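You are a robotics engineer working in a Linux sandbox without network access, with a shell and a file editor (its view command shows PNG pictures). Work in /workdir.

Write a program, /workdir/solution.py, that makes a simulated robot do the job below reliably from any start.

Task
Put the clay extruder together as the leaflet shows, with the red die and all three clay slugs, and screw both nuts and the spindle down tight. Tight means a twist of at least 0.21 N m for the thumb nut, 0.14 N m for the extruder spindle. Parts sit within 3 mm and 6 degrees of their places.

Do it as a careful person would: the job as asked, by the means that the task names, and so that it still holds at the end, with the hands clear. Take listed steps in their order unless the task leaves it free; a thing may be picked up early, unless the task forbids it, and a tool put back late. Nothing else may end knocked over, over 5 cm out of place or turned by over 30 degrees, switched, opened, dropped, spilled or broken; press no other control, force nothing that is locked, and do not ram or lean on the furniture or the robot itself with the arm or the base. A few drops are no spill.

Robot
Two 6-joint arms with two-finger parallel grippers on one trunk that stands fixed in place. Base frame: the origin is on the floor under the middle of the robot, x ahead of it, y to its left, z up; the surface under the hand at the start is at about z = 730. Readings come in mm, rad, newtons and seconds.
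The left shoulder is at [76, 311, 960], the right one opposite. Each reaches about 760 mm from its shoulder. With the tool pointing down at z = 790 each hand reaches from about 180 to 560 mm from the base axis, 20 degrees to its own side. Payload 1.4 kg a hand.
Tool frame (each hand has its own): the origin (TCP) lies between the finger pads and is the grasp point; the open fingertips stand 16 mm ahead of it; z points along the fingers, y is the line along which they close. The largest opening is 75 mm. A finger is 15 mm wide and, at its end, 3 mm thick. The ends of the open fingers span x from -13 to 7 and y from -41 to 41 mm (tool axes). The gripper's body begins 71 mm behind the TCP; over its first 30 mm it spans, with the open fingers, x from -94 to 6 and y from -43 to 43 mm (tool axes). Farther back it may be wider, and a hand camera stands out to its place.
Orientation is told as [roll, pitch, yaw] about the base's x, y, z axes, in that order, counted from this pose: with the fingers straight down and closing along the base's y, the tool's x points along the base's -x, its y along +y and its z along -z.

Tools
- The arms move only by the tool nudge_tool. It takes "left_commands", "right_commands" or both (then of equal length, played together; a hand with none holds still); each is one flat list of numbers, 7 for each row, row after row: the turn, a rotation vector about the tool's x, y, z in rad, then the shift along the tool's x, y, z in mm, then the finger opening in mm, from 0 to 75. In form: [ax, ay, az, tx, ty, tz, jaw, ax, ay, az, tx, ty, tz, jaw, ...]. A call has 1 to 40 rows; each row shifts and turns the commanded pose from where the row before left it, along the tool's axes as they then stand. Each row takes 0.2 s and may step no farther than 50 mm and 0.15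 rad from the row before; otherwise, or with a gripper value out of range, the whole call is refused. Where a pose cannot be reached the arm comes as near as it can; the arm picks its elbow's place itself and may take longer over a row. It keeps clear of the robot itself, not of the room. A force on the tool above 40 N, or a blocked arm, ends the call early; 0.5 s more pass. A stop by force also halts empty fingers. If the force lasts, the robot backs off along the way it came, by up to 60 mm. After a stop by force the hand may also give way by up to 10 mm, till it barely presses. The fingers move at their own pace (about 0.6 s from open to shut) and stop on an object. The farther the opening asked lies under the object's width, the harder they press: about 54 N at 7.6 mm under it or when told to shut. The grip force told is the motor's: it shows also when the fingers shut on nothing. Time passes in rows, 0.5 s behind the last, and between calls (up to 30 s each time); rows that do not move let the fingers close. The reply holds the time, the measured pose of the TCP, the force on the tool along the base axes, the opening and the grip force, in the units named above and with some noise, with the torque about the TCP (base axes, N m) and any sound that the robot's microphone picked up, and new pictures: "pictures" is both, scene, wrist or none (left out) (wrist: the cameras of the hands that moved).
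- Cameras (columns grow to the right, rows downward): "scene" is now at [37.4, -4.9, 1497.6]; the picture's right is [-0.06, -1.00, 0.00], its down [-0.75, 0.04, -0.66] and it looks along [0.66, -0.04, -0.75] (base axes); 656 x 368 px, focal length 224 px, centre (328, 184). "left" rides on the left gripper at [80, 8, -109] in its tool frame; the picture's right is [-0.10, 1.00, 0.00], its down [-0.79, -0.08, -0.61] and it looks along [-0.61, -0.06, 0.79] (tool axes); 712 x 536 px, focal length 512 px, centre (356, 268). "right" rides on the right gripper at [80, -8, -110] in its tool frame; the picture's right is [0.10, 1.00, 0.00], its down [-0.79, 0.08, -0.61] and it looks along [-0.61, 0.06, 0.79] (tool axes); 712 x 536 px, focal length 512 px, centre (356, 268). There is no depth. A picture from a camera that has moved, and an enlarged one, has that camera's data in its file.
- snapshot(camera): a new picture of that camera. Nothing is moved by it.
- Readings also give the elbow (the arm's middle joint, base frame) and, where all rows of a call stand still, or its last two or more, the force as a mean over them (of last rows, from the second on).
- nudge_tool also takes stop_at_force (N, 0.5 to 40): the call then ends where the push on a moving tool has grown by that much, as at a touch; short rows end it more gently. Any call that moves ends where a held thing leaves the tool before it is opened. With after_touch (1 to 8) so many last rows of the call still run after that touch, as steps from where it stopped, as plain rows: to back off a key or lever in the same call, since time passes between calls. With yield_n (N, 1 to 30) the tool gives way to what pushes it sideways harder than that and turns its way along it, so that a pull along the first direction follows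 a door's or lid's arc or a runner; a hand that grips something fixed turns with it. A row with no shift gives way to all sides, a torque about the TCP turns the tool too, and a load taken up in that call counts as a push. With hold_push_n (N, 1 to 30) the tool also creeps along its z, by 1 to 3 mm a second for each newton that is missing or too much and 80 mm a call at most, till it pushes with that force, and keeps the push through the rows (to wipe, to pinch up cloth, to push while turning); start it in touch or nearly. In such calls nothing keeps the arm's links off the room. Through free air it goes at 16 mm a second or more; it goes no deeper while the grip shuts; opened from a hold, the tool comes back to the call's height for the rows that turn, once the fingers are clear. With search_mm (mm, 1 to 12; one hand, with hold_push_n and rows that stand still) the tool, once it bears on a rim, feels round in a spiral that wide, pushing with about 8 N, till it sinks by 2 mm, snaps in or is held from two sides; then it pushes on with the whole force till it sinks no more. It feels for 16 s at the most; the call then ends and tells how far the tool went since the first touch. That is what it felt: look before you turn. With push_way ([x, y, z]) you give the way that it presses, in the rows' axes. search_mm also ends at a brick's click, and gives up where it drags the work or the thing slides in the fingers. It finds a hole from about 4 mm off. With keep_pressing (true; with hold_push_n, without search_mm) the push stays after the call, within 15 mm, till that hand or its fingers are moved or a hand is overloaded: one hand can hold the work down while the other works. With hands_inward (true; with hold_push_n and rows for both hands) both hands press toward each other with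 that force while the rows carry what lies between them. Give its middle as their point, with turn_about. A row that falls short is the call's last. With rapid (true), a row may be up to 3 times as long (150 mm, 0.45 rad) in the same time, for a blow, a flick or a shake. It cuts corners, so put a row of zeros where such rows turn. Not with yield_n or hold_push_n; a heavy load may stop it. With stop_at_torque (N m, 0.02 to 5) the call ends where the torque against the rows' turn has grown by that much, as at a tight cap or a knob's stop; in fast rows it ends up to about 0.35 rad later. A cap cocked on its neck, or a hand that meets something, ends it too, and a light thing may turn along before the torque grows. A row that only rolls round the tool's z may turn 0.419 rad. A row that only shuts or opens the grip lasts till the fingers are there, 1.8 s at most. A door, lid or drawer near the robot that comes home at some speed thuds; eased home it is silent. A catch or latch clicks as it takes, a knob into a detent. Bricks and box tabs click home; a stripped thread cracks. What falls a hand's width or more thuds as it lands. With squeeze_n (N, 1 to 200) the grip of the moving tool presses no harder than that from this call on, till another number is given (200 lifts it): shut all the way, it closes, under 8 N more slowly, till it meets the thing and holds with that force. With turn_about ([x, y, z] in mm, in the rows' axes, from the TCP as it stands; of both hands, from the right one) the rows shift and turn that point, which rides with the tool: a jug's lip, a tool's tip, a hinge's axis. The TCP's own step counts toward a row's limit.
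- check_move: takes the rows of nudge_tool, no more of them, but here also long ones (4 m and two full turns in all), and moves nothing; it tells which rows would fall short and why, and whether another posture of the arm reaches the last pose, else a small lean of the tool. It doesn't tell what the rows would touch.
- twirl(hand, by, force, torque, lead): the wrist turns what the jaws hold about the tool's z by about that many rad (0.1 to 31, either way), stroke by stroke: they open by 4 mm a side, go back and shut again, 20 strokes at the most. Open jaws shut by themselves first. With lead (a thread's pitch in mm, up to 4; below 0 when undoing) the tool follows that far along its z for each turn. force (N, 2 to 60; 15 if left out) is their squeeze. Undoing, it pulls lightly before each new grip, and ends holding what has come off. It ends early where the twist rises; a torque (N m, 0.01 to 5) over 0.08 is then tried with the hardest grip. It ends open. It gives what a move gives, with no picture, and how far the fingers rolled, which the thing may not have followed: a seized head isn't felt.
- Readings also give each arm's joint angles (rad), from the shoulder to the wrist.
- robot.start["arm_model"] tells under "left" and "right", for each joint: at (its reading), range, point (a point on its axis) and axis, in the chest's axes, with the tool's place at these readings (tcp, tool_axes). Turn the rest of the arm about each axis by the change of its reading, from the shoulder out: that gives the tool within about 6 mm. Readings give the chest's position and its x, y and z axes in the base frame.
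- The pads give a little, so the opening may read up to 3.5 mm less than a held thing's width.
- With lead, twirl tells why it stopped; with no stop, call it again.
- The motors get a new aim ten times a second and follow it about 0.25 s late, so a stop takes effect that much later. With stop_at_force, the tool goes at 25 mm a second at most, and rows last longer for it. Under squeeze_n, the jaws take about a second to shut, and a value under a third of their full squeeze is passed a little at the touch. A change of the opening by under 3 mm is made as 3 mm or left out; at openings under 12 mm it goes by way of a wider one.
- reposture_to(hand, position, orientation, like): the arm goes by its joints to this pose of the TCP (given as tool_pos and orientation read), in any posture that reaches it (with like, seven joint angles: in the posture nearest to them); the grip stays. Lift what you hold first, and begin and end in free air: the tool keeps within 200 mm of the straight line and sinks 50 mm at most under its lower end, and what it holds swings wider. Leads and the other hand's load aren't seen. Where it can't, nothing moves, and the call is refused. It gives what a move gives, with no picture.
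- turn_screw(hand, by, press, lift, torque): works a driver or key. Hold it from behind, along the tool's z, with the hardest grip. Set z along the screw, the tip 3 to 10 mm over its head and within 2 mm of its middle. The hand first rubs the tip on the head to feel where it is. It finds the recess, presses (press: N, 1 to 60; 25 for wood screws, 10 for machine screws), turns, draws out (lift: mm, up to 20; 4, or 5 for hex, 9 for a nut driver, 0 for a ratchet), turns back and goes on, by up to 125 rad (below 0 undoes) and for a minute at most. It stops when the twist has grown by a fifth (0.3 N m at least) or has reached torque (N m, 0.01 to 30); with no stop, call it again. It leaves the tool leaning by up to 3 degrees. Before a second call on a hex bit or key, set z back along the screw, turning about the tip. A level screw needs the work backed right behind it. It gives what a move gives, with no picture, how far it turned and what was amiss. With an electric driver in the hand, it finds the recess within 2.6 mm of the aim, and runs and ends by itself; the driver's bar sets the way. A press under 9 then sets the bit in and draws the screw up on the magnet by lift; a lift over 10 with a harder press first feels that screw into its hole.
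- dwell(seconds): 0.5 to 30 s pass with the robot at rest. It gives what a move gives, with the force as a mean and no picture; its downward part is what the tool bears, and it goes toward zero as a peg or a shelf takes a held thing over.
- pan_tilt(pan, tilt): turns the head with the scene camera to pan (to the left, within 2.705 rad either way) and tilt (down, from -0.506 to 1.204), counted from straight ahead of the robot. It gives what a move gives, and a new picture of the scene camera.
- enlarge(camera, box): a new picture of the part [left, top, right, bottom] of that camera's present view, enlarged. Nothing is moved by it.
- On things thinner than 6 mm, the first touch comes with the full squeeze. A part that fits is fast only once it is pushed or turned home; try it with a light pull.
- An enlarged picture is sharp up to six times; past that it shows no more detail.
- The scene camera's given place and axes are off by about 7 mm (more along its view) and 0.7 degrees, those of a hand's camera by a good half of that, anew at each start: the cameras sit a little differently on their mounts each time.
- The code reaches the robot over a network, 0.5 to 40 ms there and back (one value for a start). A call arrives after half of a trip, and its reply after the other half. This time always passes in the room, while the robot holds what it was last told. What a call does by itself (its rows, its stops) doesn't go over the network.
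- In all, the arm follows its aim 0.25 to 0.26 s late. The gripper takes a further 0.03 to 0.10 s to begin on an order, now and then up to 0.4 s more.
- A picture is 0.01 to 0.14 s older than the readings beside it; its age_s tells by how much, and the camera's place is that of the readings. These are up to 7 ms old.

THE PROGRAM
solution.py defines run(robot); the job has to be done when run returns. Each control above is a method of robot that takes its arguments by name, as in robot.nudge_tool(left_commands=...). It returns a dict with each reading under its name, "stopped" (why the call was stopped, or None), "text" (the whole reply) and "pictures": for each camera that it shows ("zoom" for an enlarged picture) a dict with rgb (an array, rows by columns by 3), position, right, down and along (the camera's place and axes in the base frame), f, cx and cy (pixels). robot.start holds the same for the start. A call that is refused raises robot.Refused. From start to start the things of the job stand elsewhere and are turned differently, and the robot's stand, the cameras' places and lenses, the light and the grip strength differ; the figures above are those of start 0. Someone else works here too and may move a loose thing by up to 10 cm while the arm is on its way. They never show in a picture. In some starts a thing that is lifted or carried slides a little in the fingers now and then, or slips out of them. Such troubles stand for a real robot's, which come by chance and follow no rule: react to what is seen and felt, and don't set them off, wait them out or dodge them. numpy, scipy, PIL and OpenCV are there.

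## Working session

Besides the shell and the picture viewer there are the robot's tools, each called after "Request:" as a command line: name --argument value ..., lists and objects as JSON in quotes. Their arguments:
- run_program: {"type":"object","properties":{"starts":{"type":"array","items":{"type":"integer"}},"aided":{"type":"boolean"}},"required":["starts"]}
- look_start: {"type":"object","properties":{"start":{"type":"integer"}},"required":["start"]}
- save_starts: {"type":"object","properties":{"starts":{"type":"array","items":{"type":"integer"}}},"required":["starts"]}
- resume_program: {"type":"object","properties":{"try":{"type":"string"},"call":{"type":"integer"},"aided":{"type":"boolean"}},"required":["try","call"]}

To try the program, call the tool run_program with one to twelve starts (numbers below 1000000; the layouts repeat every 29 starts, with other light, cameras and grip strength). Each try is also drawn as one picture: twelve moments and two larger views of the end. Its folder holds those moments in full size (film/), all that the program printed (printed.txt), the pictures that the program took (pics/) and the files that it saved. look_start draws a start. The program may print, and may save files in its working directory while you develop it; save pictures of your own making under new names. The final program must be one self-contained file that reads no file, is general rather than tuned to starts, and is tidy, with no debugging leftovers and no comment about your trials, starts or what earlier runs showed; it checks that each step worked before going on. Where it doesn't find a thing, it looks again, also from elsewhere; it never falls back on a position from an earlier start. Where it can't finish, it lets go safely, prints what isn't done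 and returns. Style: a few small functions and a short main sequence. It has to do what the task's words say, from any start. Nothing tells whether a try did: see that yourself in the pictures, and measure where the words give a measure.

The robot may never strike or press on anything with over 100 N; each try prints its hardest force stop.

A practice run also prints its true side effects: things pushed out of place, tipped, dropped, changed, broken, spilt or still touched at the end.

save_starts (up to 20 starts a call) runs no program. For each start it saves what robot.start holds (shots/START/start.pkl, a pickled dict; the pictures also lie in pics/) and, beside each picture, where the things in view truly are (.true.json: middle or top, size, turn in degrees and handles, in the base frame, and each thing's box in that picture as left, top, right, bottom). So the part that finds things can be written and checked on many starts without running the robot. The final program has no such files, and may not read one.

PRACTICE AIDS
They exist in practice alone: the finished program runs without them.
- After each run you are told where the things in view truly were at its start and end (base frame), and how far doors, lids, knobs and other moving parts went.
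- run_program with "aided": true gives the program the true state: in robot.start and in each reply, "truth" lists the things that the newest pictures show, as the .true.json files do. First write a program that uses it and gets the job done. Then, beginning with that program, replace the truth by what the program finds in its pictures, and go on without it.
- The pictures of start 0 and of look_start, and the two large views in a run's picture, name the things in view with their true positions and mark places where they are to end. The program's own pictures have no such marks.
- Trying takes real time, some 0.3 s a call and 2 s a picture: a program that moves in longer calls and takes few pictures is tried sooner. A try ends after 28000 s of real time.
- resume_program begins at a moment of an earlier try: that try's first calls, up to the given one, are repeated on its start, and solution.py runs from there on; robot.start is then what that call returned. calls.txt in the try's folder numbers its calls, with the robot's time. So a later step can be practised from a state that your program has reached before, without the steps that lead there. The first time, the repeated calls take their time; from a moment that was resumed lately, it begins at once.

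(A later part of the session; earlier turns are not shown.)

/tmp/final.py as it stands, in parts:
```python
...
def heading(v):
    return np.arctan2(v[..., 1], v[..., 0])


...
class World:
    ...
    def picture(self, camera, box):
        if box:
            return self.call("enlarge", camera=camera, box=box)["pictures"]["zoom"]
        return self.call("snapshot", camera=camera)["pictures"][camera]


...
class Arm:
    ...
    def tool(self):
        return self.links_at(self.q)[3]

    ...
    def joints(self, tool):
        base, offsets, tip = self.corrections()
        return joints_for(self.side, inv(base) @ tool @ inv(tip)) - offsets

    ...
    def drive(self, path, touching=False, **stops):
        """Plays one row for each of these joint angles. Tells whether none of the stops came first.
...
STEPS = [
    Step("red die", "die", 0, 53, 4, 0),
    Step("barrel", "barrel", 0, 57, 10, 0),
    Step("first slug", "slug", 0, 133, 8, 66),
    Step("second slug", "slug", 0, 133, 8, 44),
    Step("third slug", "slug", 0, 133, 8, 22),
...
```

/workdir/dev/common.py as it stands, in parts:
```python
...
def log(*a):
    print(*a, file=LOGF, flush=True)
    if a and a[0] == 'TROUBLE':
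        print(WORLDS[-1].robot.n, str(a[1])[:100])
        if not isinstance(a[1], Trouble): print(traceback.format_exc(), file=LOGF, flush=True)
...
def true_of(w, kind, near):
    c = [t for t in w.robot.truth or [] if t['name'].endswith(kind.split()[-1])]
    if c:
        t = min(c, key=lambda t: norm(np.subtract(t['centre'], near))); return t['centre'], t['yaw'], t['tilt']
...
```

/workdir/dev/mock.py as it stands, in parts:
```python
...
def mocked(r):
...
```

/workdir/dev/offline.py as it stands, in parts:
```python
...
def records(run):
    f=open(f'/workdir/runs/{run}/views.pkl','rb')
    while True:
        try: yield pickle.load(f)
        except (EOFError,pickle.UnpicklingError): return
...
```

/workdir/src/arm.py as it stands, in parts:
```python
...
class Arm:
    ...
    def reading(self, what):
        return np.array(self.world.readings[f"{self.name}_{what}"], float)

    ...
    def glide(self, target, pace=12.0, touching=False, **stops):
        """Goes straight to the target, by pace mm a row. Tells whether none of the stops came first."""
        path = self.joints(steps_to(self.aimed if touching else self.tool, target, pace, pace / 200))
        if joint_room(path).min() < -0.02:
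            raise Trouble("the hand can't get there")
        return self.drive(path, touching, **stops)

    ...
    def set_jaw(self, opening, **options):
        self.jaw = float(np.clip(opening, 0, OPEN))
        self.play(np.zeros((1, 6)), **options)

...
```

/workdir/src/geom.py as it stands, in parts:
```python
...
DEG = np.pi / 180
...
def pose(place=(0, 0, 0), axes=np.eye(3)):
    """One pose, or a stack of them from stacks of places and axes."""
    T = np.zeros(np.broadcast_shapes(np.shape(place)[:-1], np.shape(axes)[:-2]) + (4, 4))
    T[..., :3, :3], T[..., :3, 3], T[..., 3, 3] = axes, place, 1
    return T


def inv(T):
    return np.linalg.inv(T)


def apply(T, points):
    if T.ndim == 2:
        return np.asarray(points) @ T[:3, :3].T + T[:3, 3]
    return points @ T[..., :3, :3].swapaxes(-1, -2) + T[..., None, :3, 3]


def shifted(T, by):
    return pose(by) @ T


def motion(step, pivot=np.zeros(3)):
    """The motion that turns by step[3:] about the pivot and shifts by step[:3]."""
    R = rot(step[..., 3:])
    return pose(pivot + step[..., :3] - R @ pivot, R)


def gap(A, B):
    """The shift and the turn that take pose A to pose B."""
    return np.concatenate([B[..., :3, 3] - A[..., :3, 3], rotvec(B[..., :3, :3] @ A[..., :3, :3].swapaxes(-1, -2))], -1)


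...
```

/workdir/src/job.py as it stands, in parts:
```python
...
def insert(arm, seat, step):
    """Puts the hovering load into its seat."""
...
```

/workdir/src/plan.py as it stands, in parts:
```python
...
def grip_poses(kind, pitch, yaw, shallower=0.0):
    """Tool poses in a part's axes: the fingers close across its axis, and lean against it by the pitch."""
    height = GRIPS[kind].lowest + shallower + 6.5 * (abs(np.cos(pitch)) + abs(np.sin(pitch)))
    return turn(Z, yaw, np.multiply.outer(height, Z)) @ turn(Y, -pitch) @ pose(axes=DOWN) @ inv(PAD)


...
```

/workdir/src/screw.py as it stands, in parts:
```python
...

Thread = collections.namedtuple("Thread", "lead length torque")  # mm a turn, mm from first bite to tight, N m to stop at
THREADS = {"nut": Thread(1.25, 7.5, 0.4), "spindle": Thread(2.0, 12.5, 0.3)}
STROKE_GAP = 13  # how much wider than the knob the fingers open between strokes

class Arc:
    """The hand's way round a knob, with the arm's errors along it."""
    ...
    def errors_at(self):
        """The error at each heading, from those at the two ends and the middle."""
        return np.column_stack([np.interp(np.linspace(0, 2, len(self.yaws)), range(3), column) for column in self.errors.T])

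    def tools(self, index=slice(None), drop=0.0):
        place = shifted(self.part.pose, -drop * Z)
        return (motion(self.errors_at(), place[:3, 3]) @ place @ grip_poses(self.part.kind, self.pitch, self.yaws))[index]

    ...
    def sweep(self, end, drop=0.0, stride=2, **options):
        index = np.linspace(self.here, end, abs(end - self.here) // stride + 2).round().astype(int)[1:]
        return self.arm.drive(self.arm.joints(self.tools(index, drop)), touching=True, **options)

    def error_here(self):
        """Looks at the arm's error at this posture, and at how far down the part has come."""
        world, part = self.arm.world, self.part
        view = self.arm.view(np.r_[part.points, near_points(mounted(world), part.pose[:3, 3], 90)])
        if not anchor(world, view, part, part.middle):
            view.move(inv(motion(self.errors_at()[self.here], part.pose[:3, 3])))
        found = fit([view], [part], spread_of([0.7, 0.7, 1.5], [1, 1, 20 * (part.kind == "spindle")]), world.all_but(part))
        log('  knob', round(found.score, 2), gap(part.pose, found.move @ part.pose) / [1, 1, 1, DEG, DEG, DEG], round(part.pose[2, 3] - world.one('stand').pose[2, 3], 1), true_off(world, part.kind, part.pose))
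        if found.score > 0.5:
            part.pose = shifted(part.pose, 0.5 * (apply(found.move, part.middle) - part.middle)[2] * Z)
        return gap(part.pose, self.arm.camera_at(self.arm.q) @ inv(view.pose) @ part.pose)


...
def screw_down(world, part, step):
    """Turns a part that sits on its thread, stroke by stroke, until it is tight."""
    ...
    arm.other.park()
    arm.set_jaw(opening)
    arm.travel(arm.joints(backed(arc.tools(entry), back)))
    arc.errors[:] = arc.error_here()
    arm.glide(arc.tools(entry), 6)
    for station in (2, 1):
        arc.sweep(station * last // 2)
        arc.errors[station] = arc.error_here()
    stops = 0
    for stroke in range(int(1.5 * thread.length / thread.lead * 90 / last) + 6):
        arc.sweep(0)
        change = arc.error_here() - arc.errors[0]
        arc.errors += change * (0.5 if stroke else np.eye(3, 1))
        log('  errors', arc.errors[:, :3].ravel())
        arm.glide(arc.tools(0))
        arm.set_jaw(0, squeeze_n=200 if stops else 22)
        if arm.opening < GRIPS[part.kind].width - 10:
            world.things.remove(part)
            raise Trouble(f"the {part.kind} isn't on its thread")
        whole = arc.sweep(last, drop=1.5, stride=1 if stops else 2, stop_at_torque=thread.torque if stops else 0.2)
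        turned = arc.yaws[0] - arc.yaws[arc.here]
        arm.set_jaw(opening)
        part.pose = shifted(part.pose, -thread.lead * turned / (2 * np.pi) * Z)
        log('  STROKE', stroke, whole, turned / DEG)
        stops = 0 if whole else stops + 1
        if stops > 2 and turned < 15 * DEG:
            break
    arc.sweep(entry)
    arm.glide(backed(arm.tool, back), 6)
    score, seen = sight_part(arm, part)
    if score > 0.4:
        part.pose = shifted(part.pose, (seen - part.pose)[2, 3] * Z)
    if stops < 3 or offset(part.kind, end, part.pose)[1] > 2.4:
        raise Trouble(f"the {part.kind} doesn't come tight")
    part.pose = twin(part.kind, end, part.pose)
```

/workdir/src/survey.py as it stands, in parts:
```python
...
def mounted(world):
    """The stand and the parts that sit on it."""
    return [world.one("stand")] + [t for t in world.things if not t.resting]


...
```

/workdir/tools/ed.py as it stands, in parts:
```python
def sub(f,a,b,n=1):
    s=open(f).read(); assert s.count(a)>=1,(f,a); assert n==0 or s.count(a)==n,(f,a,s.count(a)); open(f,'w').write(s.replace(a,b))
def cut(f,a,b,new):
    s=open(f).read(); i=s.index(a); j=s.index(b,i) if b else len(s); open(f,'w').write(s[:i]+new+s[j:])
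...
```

```bash
cd /workdir; python - <<'E'
import glob,re
for d in sorted(glob.glob('runs/039_start*')):
    L=open(d+'/log.txt').read().split('\n'); 
    segs=[];cur=None
    for i,l in enumerate(L):
        if l.startswith('ARC'): cur=[];segs.append(cur)
        if cur is None: continue
        m=re.search(r'yaw (-?[\d.]+) tilt \d+ stand \(\[[^\]]*\], (-?[\d.]+)',l)
        if m and ('knob' in l or (cur and cur[-1][0]=='S')): cur.append(('Y',float(m.group(1))-float(m.group(2)),float(m.group(2))))
        if 'STROKE' in l: cur.append(('S',l.split()[2][0],float(l.split()[3])))
    print(d)
    for s in segs:
        o=''
        idx=[i for i,e in enumerate(s) if e[0]=='S'][-4:]
        for i in idx:
            if i+1<len(s) and s[i+1][0]=='Y' and s[i-1][0]=='Y':
                o+=f"  {s[i][1]} hand {s[i][2]:.0f} part {(s[i-1][1]-s[i+1][1]+90)%360-90:.0f} stand {s[i-1][2]-s[i+1][2]:.0f} |"
            else: o+=f"  {s[i][1]} hand {s[i][2]:.0f} ? |"
        print('  ',o)
E
for d in runs/039_start72; do python - <<'E'
import re
t=0
for l in open('/workdir/runs/039_start72/log.txt'):
    m=re.search(r'\[([\d.]+)s\]$',l.strip())
    if m: t+=float(m.group(1))
    if l.startswith('CHECKPOINT'): print(l.strip(),round(t/60,1),'min')
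print(t/60)
E
done; ls runs/038_start59 | head -30; ls -la --time-style=full-iso runs/038_start59/log.txt
```

```text
runs/039_start58
     T hand 152 part 152 stand 0 |  F hand 60 part 59 stand 0 |  F hand 8 part 8 stand 0 |  F hand 4 part 7 stand 0 |
     T hand 144 part 143 stand 0 |  F hand 32 part 27 stand 0 |  F hand 8 part 7 stand 0 |  F hand 4 part -1 stand 0 |
     T hand 136 part 135 stand 0 |  F hand 128 part 128 stand 0 |  F hand 8 part 4 stand 0 |  F hand 0 part -2 stand 0 |
runs/039_start66
     T hand 164 part 163 stand 0 |  F hand 64 part 62 stand 0 |  F hand 8 part 8 stand 0 |  F hand 4 part 2 stand 0 |
     T hand 148 part 146 stand 0 |  F hand 116 part 116 stand 0 |  F hand 8 part 6 stand 0 |  F hand 8 part 5 stand 0 |
     T hand 136 part 135 stand 0 |  F hand 116 part 116 stand 0 |  F hand 8 part 7 stand 0 |  F hand 0 part -1 stand 0 |
runs/039_start67
     T hand 140 part 140 stand 0 |  F hand 80 part 79 stand 0 |  F hand 8 part 9 stand 0 |  F hand 0 part 1 stand 0 |
     T hand 144 part 144 stand 0 |  F hand 20 part 19 stand 0 |  F hand 12 part 12 stand 0 |  F hand 0 part -3 stand 0 |
     T hand 124 part 125 stand 0 |  F hand 60 part 56 stand 0 |  F hand 0 part -2 stand 1 |  F hand 4 part 0 stand 0 |
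runs/039_start68
     T hand 144 part 144 stand 0 |  F hand 24 part 22 stand 0 |  F hand 8 part 8 stand 0 |  F hand 0 part 1 stand 0 |
     T hand 152 part 152 stand 0 |  F hand 36 part 36 stand 0 |  F hand 8 part 8 stand 0 |  F hand 0 part 1 stand 0 |
     T hand 136 part 135 stand 0 |  F hand 120 part 122 stand 0 |  F hand 4 part 3 stand 0 |  F hand 4 part -2 stand 2 |
runs/039_start69
     T hand 184 part 184 stand 0 |  F hand 152 part 153 stand 0 |  F hand 12 part 11 stand 0 |  F hand 0 part 1 stand 0 |
     T hand 144 part 145 stand 0 |  F hand 24 part 24 stand 0 |  F hand 8 part 8 stand 0 |  F hand 0 part 0 stand 0 |
     T hand 136 part 135 stand 0 |  F hand 128 part 129 stand 0 |  F hand 12 part 4 stand 0 |  F hand 4 part -2 stand 0 |
runs/039_start70
     T hand 140 part 140 stand 0 |  F hand 76 part 76 stand 0 |  F hand 8 part 8 stand 0 |  F hand 4 part 3 stand 0 |
     T hand 136 part 135 stand 0 |  F hand 16 part 18 stand 0 |  F hand 8 part 9 stand 0 |  F hand 4 part 5 stand 0 |
     T hand 128 part 128 stand 0 |  F hand 120 part 120 stand 0 |  F hand 4 part 1 stand 0 |  F hand 4 part 0 stand 0 |
runs/039_start71
     T hand 84 part 85 stand 0 |  F hand 68 part 66 stand 0 |  F hand 8 part 9 stand 0 |  F hand 4 part 2 stand 0 |
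     T hand 136 part 135 stand 0 |  F hand 4 part 3 stand 0 |  F hand 8 part 9 stand 0 |  F hand 4 part 2 stand 0 |
     T hand 120 part 119 stand 0 |  F hand 16 part 10 stand 0 |  F hand 4 part 1 stand 3 |  F hand 4 part 1 stand 2 |
     F hand 4 part -4 stand 0 |  F hand 4 part 4 stand 0 |  F hand 0 part -2 stand 3 |
runs/039_start72
     T hand 152 part 151 stand 0 |  F hand 60 part 59 stand 0 |  F hand 8 part 8 stand 0 |  F hand 0 part 1 stand 0 |
     T hand 176 part 174 stand 0 |  F hand 72 part 73 stand 0 |  F hand 8 part 6 stand 0 |  F hand 4 part 3 stand 0 |
     T hand 136 part 136 stand 0 |  F hand 120 part 121 stand 0 |  F hand 4 part 0 stand 0 |  F hand 4 part 0 stand 0 |
runs/039_start73
     T hand 180 part 180 stand 0 |  F hand 24 part 23 stand 0 |  F hand 4 part 6 stand 0 |  F hand 4 part 0 stand 0 |
     T hand 156 part 156 stand 0 |  F hand 144 part 142 stand 0 |  F hand 8 part 9 stand 0 |  F hand 4 part 3 stand 0 |
     T hand 136 part 137 stand 0 |  F hand 108 part 109 stand 0 |  F hand 8 part 7 stand 0 |  F hand 0 part -1 stand 0 |
runs/039_start74
     T hand 144 part 144 stand 0 |  F hand 12 part 12 stand 0 |  F hand 12 part 11 stand 0 |  F hand 0 part 2 stand 0 |
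     T hand 152 part 152 stand 0 |  F hand 40 part 40 stand 0 |  F hand 8 part 9 stand 0 |  F hand 0 part 2 stand 0 |
     T hand 136 part 135 stand 0 |  F hand 120 part 117 stand 0 |  F hand 0 part 0 stand 0 |  F hand 4 part -1 stand 0 |
runs/039_start76
     T hand 144 part 144 stand 0 |  F hand 20 part 19 stand 0 |  F hand 8 part 8 stand 0 |  F hand 0 part 1 stand 0 |
     T hand 144 part 142 stand 0 |  F hand 36 part 34 stand 0 |  F hand 12 part 13 stand 0 |  F hand 4 part 4 stand 0 |
     T hand 136 part 135 stand 0 |  F hand 124 part 123 stand 0 |  F hand 4 part 0 stand 0 |  F hand 4 part 0 stand 0 |
runs/039_start77
     T hand 152 part 151 stand 0 |  F hand 56 part 57 stand 0 |  F hand 12 part 10 stand 0 |  F hand 4 part 4 stand 0 |
     T hand 152 part 152 stand 0 |  F hand 44 part 45 stand 0 |  F hand 12 part 11 stand 0 |  F hand 4 part 0 stand 0 |
     T hand 136 part 136 stand 0 |  F hand 128 part 127 stand 0 |  F hand 4 part -2 stand 0 |  F hand 4 part 1 stand 0 |
CHECKPOINT red die 48 88 2.2 min
CHECKPOINT taken 70 95 3.2 min
CHECKPOINT mounted 93 103 4.1 min
CHECKPOINT barrel 93 103 4.1 min
CHECKPOINT taken 118 111 4.8 min
CHECKPOINT mounted 143 122 6.1 min
CHECKPOINT first slug 143 122 6.1 min
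CHECKPOINT taken 168 133 7.2 min
CHECKPOINT mounted 193 148 8.6 min
CHECKPOINT second slug 193 148 8.6 min
CHECKPOINT taken 219 159 9.7 min
CHECKPOINT mounted 246 171 11.1 min
CHECKPOINT third slug 246 171 11.1 min
CHECKPOINT taken 271 180 12.1 min
CHECKPOINT mounted 294 189 13.4 min
CHECKPOINT piston 294 189 13.4 min
CHECKPOINT taken 318 195 14.3 min
CHECKPOINT mounted 343 206 15.7 min
CHECKPOINT yoke 343 206 15.7 min
CHECKPOINT taken 369 210 16.7 min
CHECKPOINT mounted 404 235 20.1 min
CHECKPOINT first nut 404 235 20.1 min
CHECKPOINT taken 429 243 20.9 min
CHECKPOINT mounted 451 255 22.2 min
CHECKPOINT second nut 567 266 32.3 min
CHECKPOINT taken 604 277 33.4 min
CHECKPOINT mounted 631 304 35.4 min
CHECKPOINT spindle 735 315 45.1 min
CHECKPOINT taken 759 319 45.6 min
CHECKPOINT mounted 790 341 47.5 min
57.57166666666673
calls.txt
film
film.png
log.txt
pics
printed.txt
solution.py
state_624.pkl
state_692.pkl
state_715.pkl
state_886.pkl
state_911.pkl
state_948.pkl
views.pkl
-rw-r--r-- 1 agent agent 74227 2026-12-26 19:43:36.178857917 +0000 runs/038_start59/log.txt
```

```bash
cd /workdir; cp -r src old/src_040; PYTHONPATH=tools python - <<'E'
from ed import *
sub(W,'''Thread = collections.namedtuple("Thread", "lead length torque")  # mm a turn, mm from first bite to tight, N m to stop at
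THREADS = {"nut": Thread(1.25, 7.5, 0.4), "spindle": Thread(2.0, 12.5, 0.3)}
''','''# mm a turn, mm from the first bite to the end, N m to stop at, degrees to turn on from there, N m that count as tight
Thread = collections.namedtuple("Thread", "lead length torque nip tight")
THREADS = {"nut": Thread(1.25, 7.5, 0.4, 16, 0.21), "spindle": Thread(2.0, 12.5, 0.3, 8, 0.14)}
''')
sub(W,'''    def error_here(self):''','''    def nip(self, angle):
        """Turns on past a stop, which has let the hand spring back. Tells the twist that the wrist feels then."""
        axis = self.arm.aimed @ inv(self.tools(self.here)) @ motion(self.errors_at()[self.here], self.part.pose[:3, 3])
        self.arm.glide(motion(np.r_[0, 0, 0, -angle * Z], apply(axis, self.part.middle)) @ self.arm.aimed, 14, touching=True)
        return self.arm.reading("wrist_torque")[2]

    def error_here(self):''')
cut(W,'''        turned = arc.yaws[0] - arc.yaws[arc.here]''','''    arc.sweep(entry)''','''        turned, stops = arc.yaws[0] - arc.yaws[arc.here], 0 if whole else stops + 1
        log('  STROKE', stroke, whole, turned / DEG)
        if stops > 1 and turned < 15 * DEG:
            log('  STOPPED', yaw_true(arc))
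            tight = arc.nip(thread.nip * DEG) > thread.tight or stops > 2
            log('  NIP', arm.reading("wrist_torque"), gap(arm.aimed, arm.tool)[5] / DEG, yaw_true(arc))
        arm.set_jaw(opening)
        part.pose = shifted(part.pose, -thread.lead * turned / (2 * np.pi) * Z)
        if tight:
            break
    log('  TESTED', undo_test(arc, opening))
''')
sub(W,'''    stops = 0
    for stroke''','''    stops, tight = 0, False
    for stroke''')
sub(W,'if stops < 3 or offset','if not tight or offset')
E
sed -n 78,130p src/screw.py; grep -n "def motion" -A8 src/geom.py; grep -n "def steps_to" -A10 src/geom.py; grep -n "def gap" -A6 src/geom.py; cat tools/ed.py; sed -n 1,60p dev/mock.py
```

```text
    if not best[1]:
        raise Trouble(f"no hand can turn the {part.kind}")
    return best[1]


def screw_down(world, part, step):
    """Turns a part that sits on its thread, stroke by stroke, until it is tight."""
    thread = THREADS[part.kind]
    end = world.one("stand").pose @ pose((step.x, 0, step.z - thread.length))
    arc = longest_arc(world, part, end)
    arm, last, opening, (entry, back) = arc.arm, len(arc.yaws) - 1, GRIPS[part.kind].width + STROKE_GAP, arc.entry
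    log('ARC', arm.name, arc.pitch / DEG, last * 4, arc.entry)
    arm.other.park()
    arm.set_jaw(opening)
    arm.travel(arm.joints(backed(arc.tools(entry), back)))
    arc.errors[:] = arc.error_here()
    arm.glide(arc.tools(entry), 6)
    for station in (2, 1):
        arc.sweep(station * last // 2)
        arc.errors[station] = arc.error_here()
    stops, tight = 0, False
    for stroke in range(int(1.5 * thread.length / thread.lead * 90 / last) + 6):
        arc.sweep(0)
        change = arc.error_here() - arc.errors[0]
        arc.errors += change * (0.5 if stroke else np.eye(3, 1))
        log('  errors', arc.errors[:, :3].ravel())
        arm.glide(arc.tools(0))
        arm.set_jaw(0, squeeze_n=200 if stops else 22)
        if arm.opening < GRIPS[part.kind].width - 10:
            world.things.remove(part)
            raise Trouble(f"the {part.kind} isn't on its thread")
        whole = arc.sweep(last, drop=1.5, stride=1 if stops else 2, stop_at_torque=thread.torque if stops else 0.2)
        turned, stops = arc.yaws[0] - arc.yaws[arc.here], 0 if whole else stops + 1
        log('  STROKE', stroke, whole, turned / DEG)
        if stops > 1 and turned < 15 * DEG:
            log('  STOPPED', yaw_true(arc))
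            tight = arc.nip(thread.nip * DEG) > thread.tight or stops > 2
            log('  NIP', arm.reading("wrist_torque"), gap(arm.aimed, arm.tool)[5] / DEG, yaw_true(arc))
        arm.set_jaw(opening)
        part.pose = shifted(part.pose, -thread.lead * turned / (2 * np.pi) * Z)
        if tight:
            break
    log('  TESTED', undo_test(arc, opening))
    arc.sweep(entry)
    arm.glide(backed(arm.tool, back), 6)
    score, seen = sight_part(arm, part)
    if score > 0.4:
        part.pose = shifted(part.pose, (seen - part.pose)[2, 3] * Z)
    if not tight or offset(part.kind, end, part.pose)[1] > 2.4:
        raise Trouble(f"the {part.kind} doesn't come tight")
    part.pose = twin(part.kind, end, part.pose)
57:def motion(step, pivot=np.zeros(3)):
58-    """The motion that turns by step[3:] about the pivot and shifts by step[:3]."""
59-    R = rot(step[..., 3:])
60-    return pose(pivot + step[..., :3] - R @ pivot, R)
61-
62-
63-def gap(A, B):
64-    """The shift and the turn that take pose A to pose B."""
65-    return np.concatenate([B[..., :3, 3] - A[..., :3, 3], rotvec(B[..., :3, :3] @ A[..., :3, :3].swapaxes(-1, -2))], -1)
68:def steps_to(A, B, shift, angle):
69-    """Poses on the straight way from A to B, at most this shift and this angle apart."""
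70-    whole = gap(A, B)
71-    count = int(max(norm(whole[:3]) / shift, norm(whole[3:]) / angle)) + 1
72-    return motion(np.outer(np.arange(1, count + 1) / count, whole), A[:3, 3]) @ A
73-
74-
75-def swing(a, b):
76-    """The shortest turn that takes direction a to direction b."""
77-    return rot(unit(np.cross(a, b)) * np.arccos(np.clip(unit(a) @ unit(b), -1, 1)))
78-
63:def gap(A, B):
64-    """The shift and the turn that take pose A to pose B."""
65-    return np.concatenate([B[..., :3, 3] - A[..., :3, 3], rotvec(B[..., :3, :3] @ A[..., :3, :3].swapaxes(-1, -2))], -1)
66-
67-
68-def steps_to(A, B, shift, angle):
69-    """Poses on the straight way from A to B, at most this shift and this angle apart."""
def sub(f,a,b,n=1):
    s=open(f).read(); assert s.count(a)>=1,(f,a); assert n==0 or s.count(a)==n,(f,a,s.count(a)); open(f,'w').write(s.replace(a,b))
def cut(f,a,b,new):
    s=open(f).read(); i=s.index(a); j=s.index(b,i) if b else len(s); open(f,'w').write(s[:i]+new+s[j:])
V,G,S,A,P,J,M,W,C,K=(f'/workdir/src/{n}.py' for n in 'vision geom survey arm plan job main screw calib kin'.split())
"""a kinematic stand-in for the robot, to smoke-test code paths on recorded states"""
import sys;sys.path.insert(0,'/workdir/dev')
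from offline import *
def mocked(r):
    w,v=opened(r);pic=dict(r['picture'],rgb=cv2.imdecode(r['picture']['rgb'],1))
    w.picture=lambda camera,box:pic
    def call(control,**k):
        for a in w.arms:
            if (c:=k.get(a.name+'_commands')):
                T=a.told
                for row in np.reshape(c,(-1,7)): T=T@pose(row[3:6],rot(row[:3]))
                w.readings[a.name+'_tool_pos']=T[:3,3];w.readings[a.name+'_orientation']=Rotation.from_matrix(T[:3,:3]@inv(DOWN)).as_euler('xyz')
                if row[6] or not a.load: w.readings[a.name+'_opening']=row[6]
                print('   move',a.name,len(c)//7,T[:3,3].round(),row[6])
        return dict(stopped=None,text='')
    w.call=call
    return w,v
```

```bash
cd /workdir; PYTHONPATH=tools python - <<'E'
from ed import *
cut(W,'    def nip(self, angle):','    def error_here(self):','''    def nip(self, degrees):
        """Turns on past a stop, which has let the hand spring back. Tells the twist that the wrist feels then."""
        grips = grip_poses(self.part.kind, self.pitch, np.linspace(0, -degrees * DEG, abs(degrees) // 4 + 2))
        self.arm.drive(self.arm.joints(self.arm.aimed @ inv(grips[0]) @ grips[1:]), touching=True)
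        return self.arm.reading("wrist_torque")[2]

''')
sub(W,'arc.nip(thread.nip * DEG)','arc.nip(thread.nip)')
E
cat >> dev/common.py <<'E'
def yaw_true(arc):
    arm, w = arc.arm, arc.arm.world
    if not w.robot.truth: return ''
    w.picture(arm.name, None)
    r, st = true_of(w, arc.part.kind, arc.part.middle), true_of(w, 'stand', np.zeros(3))
    return f"YAW {r and r[1]} {st and st[1]} hand {heading(arm.tool[:3, 1]) / DEG:.1f}"
def undo_test(arc, opening): return ''
E
cat > dev/exp14.py <<'E'
def undo_test(arc, opening):
    arm = arc.arm
    def steps(tag, n, d, look=True):
        for k in range(n):
            m = arc.nip(d)
            log('  U', arc.part.kind, tag, k, f'Mz {m:.2f} lag {gap(arm.aimed, arm.tool)[5] / DEG:.2f}', yaw_true(arc) if look else '')
    try:
        arc.sweep(min(7, len(arc.yaws) - 1)); log('  U', arc.part.kind, 'open', yaw_true(arc))
        steps('free+', 2, 3, False); steps('free-', 2, -3, False)
        arm.set_jaw(0, squeeze_n=200)
        steps('undo', 7, -3); steps('redo', 11 if arc.part.kind == 'nut' else 9, 3)
    except Trouble as t: log('  U trouble', t)
    arm.set_jaw(opening)
    return ''
E
python tools/build.py dev/common.py dev/exp14.py; python tools/final.py /tmp/final_check.py; grep -n "def grip_poses" -A12 src/plan.py; cat dev/offline.py | head -40
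```

```text
built 2121 lines
unused ['_']
undefined set()
1979 lines; over 140: 0 over 130: 5 over 120: 56
18:def grip_poses(kind, pitch, yaw, shallower=0.0):
19-    """Tool poses in a part's axes: the fingers close across its axis, and lean against it by the pitch."""
20-    height = GRIPS[kind].lowest + shallower + 6.5 * (abs(np.cos(pitch)) + abs(np.sin(pitch)))
21-    return turn(Z, yaw, np.multiply.outer(height, Z)) @ turn(Y, -pitch) @ pose(axes=DOWN) @ inv(PAD)
22-
23-
24-def spins(kind):
25-    """The turns about its axis that a part doesn't mind."""
26-    return np.arange(0, 360, 180 if kind == "yoke" else 10) * DEG
27-
28-
29-def overturned(part):
30-    return tilt(part.pose) > 130 * DEG
import sys,json,pickle,time,builtins;sys.path[:0]=['/workdir/src','/workdir/dev','/workdir/tools']
builtins.log=print
import common
from common import *
builtins.versus=versus;builtins.true_of=true_of;builtins.checkpoint=lambda *a:None;builtins.show=show;builtins.true_off=true_off
from dv import draw,tile
class Still:
    start=None;truth=None
def records(run):
    f=open(f'/workdir/runs/{run}/views.pkl','rb')
    while True:
        try: yield pickle.load(f)
        except (EOFError,pickle.UnpicklingError): return
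def opened(r):
    w=world_of(Still(),r);w.robot.truth=r['truth']
    if 'picture' not in r: return w
    pic=dict(r['picture'],rgb=cv2.imdecode(r['picture']['rgb'],1));o=w.head if r['owner']=='head' else w.arms[r['owner']=='right']
    return w,View(pic,o,told_pose(pic) if o is w.head else o.q,w.robot_parts())
def at(run,n): return opened(next(r for r in records(run) if r['n']>=n))
def state(run,n): return opened(pickle.load(open(f'/workdir/runs/{run}/state_{n}.pkl','rb')))
def quiet(): builtins.log=lambda *a:None
```

```bash
cd /workdir; cat > /tmp/smoke.py <<'E'
import sys;sys.path.insert(0,'/workdir/dev')
from mock import *
import screw,builtins
r=next(r for r in records('039_start72') if r['n']>=546)
w,v=mocked(r)
call=w.call;cnt=[0]
def c2(control,**k):
    if 'stop_at_torque' in k:
        cnt[0]+=1
        if cnt[0]>1:
            for n in ('left_commands','right_commands'):
                if n in k: k[n]=k[n][:14]
            call(control,**k); return dict(stopped='torque',text='')
    out=call(control,**k)
    for a in w.arms:
        if k.get(a.name+'_commands') and k[a.name+'_commands'][-1]==0: w.readings[a.name+'_opening']=29
    return out
w.call=c2
screw.Arc.error_here=lambda s:np.zeros(6)
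screw.sight_part=lambda a,p:(0,None)
exec(open('/workdir/dev/exp14.py').read())
builtins.undo_test=undo_test;builtins.yaw_true=yaw_true
w.picture=lambda *a:None
w.arms[1].travel=lambda q:w.arms[1].drive(np.linspace(w.arms[1].q,q,5))
part=mounted(w)[-1];print(part.kind,part.pose[:3,3])
screw_down(w,part,STEPS[7]);print('ok')
E
OMP_NUM_THREADS=1 python /tmp/smoke.py 2>&1 | tail -75 | cut -c1-150
```

```text
   move right 2 [415. -35. 937.] 0.0
  STROKE 1 False 16.00000000000001
   move right 1 [415. -35. 937.] 42.0
   move right 3 [416. -36. 938.] 42.0
  errors [0. 0. 0. 0. 0. 0. 0. 0. 0.]
   move right 1 [416. -36. 938.] 42.0
   move right 1 [416. -36. 938.] 0.0
   move right 2 [416. -36. 937.] 0.0
  STROKE 2 False 7.999999999999998
  STOPPED YAW 169.0 -90.0 hand -164.7
   move right 5 [414. -35. 937.] 0.0
  NIP [ 0.03  0.   -0.02] 2.0379795947390654e-14 YAW 169.0 -90.0 hand 179.3
   move right 1 [414. -35. 937.] 42.0
   move right 4 [416. -36. 938.] 42.0
  errors [0. 0. 0. 0. 0. 0. 0. 0. 0.]
   move right 1 [416. -36. 938.] 42.0
   move right 1 [416. -36. 938.] 0.0
   move right 2 [416. -36. 937.] 0.0
  STROKE 3 False 7.999999999999998
  STOPPED YAW 169.0 -90.0 hand -164.7
   move right 5 [414. -35. 937.] 0.0
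  NIP [ 0.03  0.   -0.02] 9.682080218797341e-15 YAW 169.0 -90.0 hand 179.3
   move right 1 [414. -35. 937.] 42.0
   move right 1 [414. -34. 939.] 42.0
  U nut open YAW 169.0 -90.0 hand 175.3
   move right 1 [414. -34. 939.] 42.0
  U nut free+ 0 Mz -0.02 lag 0.00 
   move right 1 [414. -34. 939.] 42.0
  U nut free+ 1 Mz -0.02 lag 0.00 
   move right 1 [414. -34. 939.] 42.0
  U nut free- 0 Mz -0.02 lag 0.00 
   move right 1 [414. -34. 939.] 42.0
  U nut free- 1 Mz -0.02 lag 0.00 
   move right 1 [414. -34. 939.] 0.0
   move right 1 [414. -35. 939.] 0.0
  U nut undo 0 Mz -0.02 lag 0.00 YAW 169.0 -90.0 hand 178.3
   move right 1 [415. -35. 939.] 0.0
  U nut undo 1 Mz -0.02 lag 0.00 YAW 169.0 -90.0 hand -178.7
   move right 1 [415. -35. 939.] 0.0
  U nut undo 2 Mz -0.02 lag 0.00 YAW 169.0 -90.0 hand -175.7
   move right 1 [415. -35. 939.] 0.0
  U nut undo 3 Mz -0.02 lag 0.00 YAW 169.0 -90.0 hand -172.7
   move right 1 [415. -36. 939.] 0.0
  U nut undo 4 Mz -0.02 lag 0.00 YAW 169.0 -90.0 hand -169.7
   move right 1 [416. -36. 939.] 0.0
  U nut undo 5 Mz -0.02 lag 0.00 YAW 169.0 -90.0 hand -166.7
   move right 1 [416. -36. 939.] 0.0
  U nut undo 6 Mz -0.02 lag 0.00 YAW 169.0 -90.0 hand -163.7
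   move right 1 [416. -36. 939.] 0.0
  U nut redo 0 Mz -0.02 lag 0.00 YAW 169.0 -90.0 hand -166.7
   move right 1 [415. -36. 939.] 0.0
  U nut redo 1 Mz -0.02 lag 0.00 YAW 169.0 -90.0 hand -169.7
   move right 1 [415. -35. 939.] 0.0
  U nut redo 2 Mz -0.02 lag 0.00 YAW 169.0 -90.0 hand -172.7
   move right 1 [415. -35. 939.] 0.0
  U nut redo 3 Mz -0.02 lag 0.00 YAW 169.0 -90.0 hand -175.7
   move right 1 [415. -35. 939.] 0.0
  U nut redo 4 Mz -0.02 lag 0.00 YAW 169.0 -90.0 hand -178.7
   move right 1 [414. -35. 939.] 0.0
  U nut redo 5 Mz -0.02 lag -0.00 YAW 169.0 -90.0 hand 178.3
   move right 1 [414. -34. 939.] 0.0
  U nut redo 6 Mz -0.02 lag 0.00 YAW 169.0 -90.0 hand 175.3
   move right 1 [414. -34. 939.] 0.0
  U nut redo 7 Mz -0.02 lag 0.00 YAW 169.0 -90.0 hand 172.3
   move right 1 [414. -34. 939.] 0.0
  U nut redo 8 Mz -0.02 lag -0.00 YAW 169.0 -90.0 hand 169.3
   move right 1 [414. -33. 939.] 0.0
  U nut redo 9 Mz -0.02 lag -0.00 YAW 169.0 -90.0 hand 166.3
   move right 1 [414. -33. 939.] 0.0
  U nut redo 10 Mz -0.02 lag 0.00 YAW 169.0 -90.0 hand 163.3
   move right 1 [414. -33. 939.] 42.0
  TESTED 
   move right 7 [414. -28. 939.] 42.0
   move right 5 [400. -33. 965.] 42.0
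ok
```

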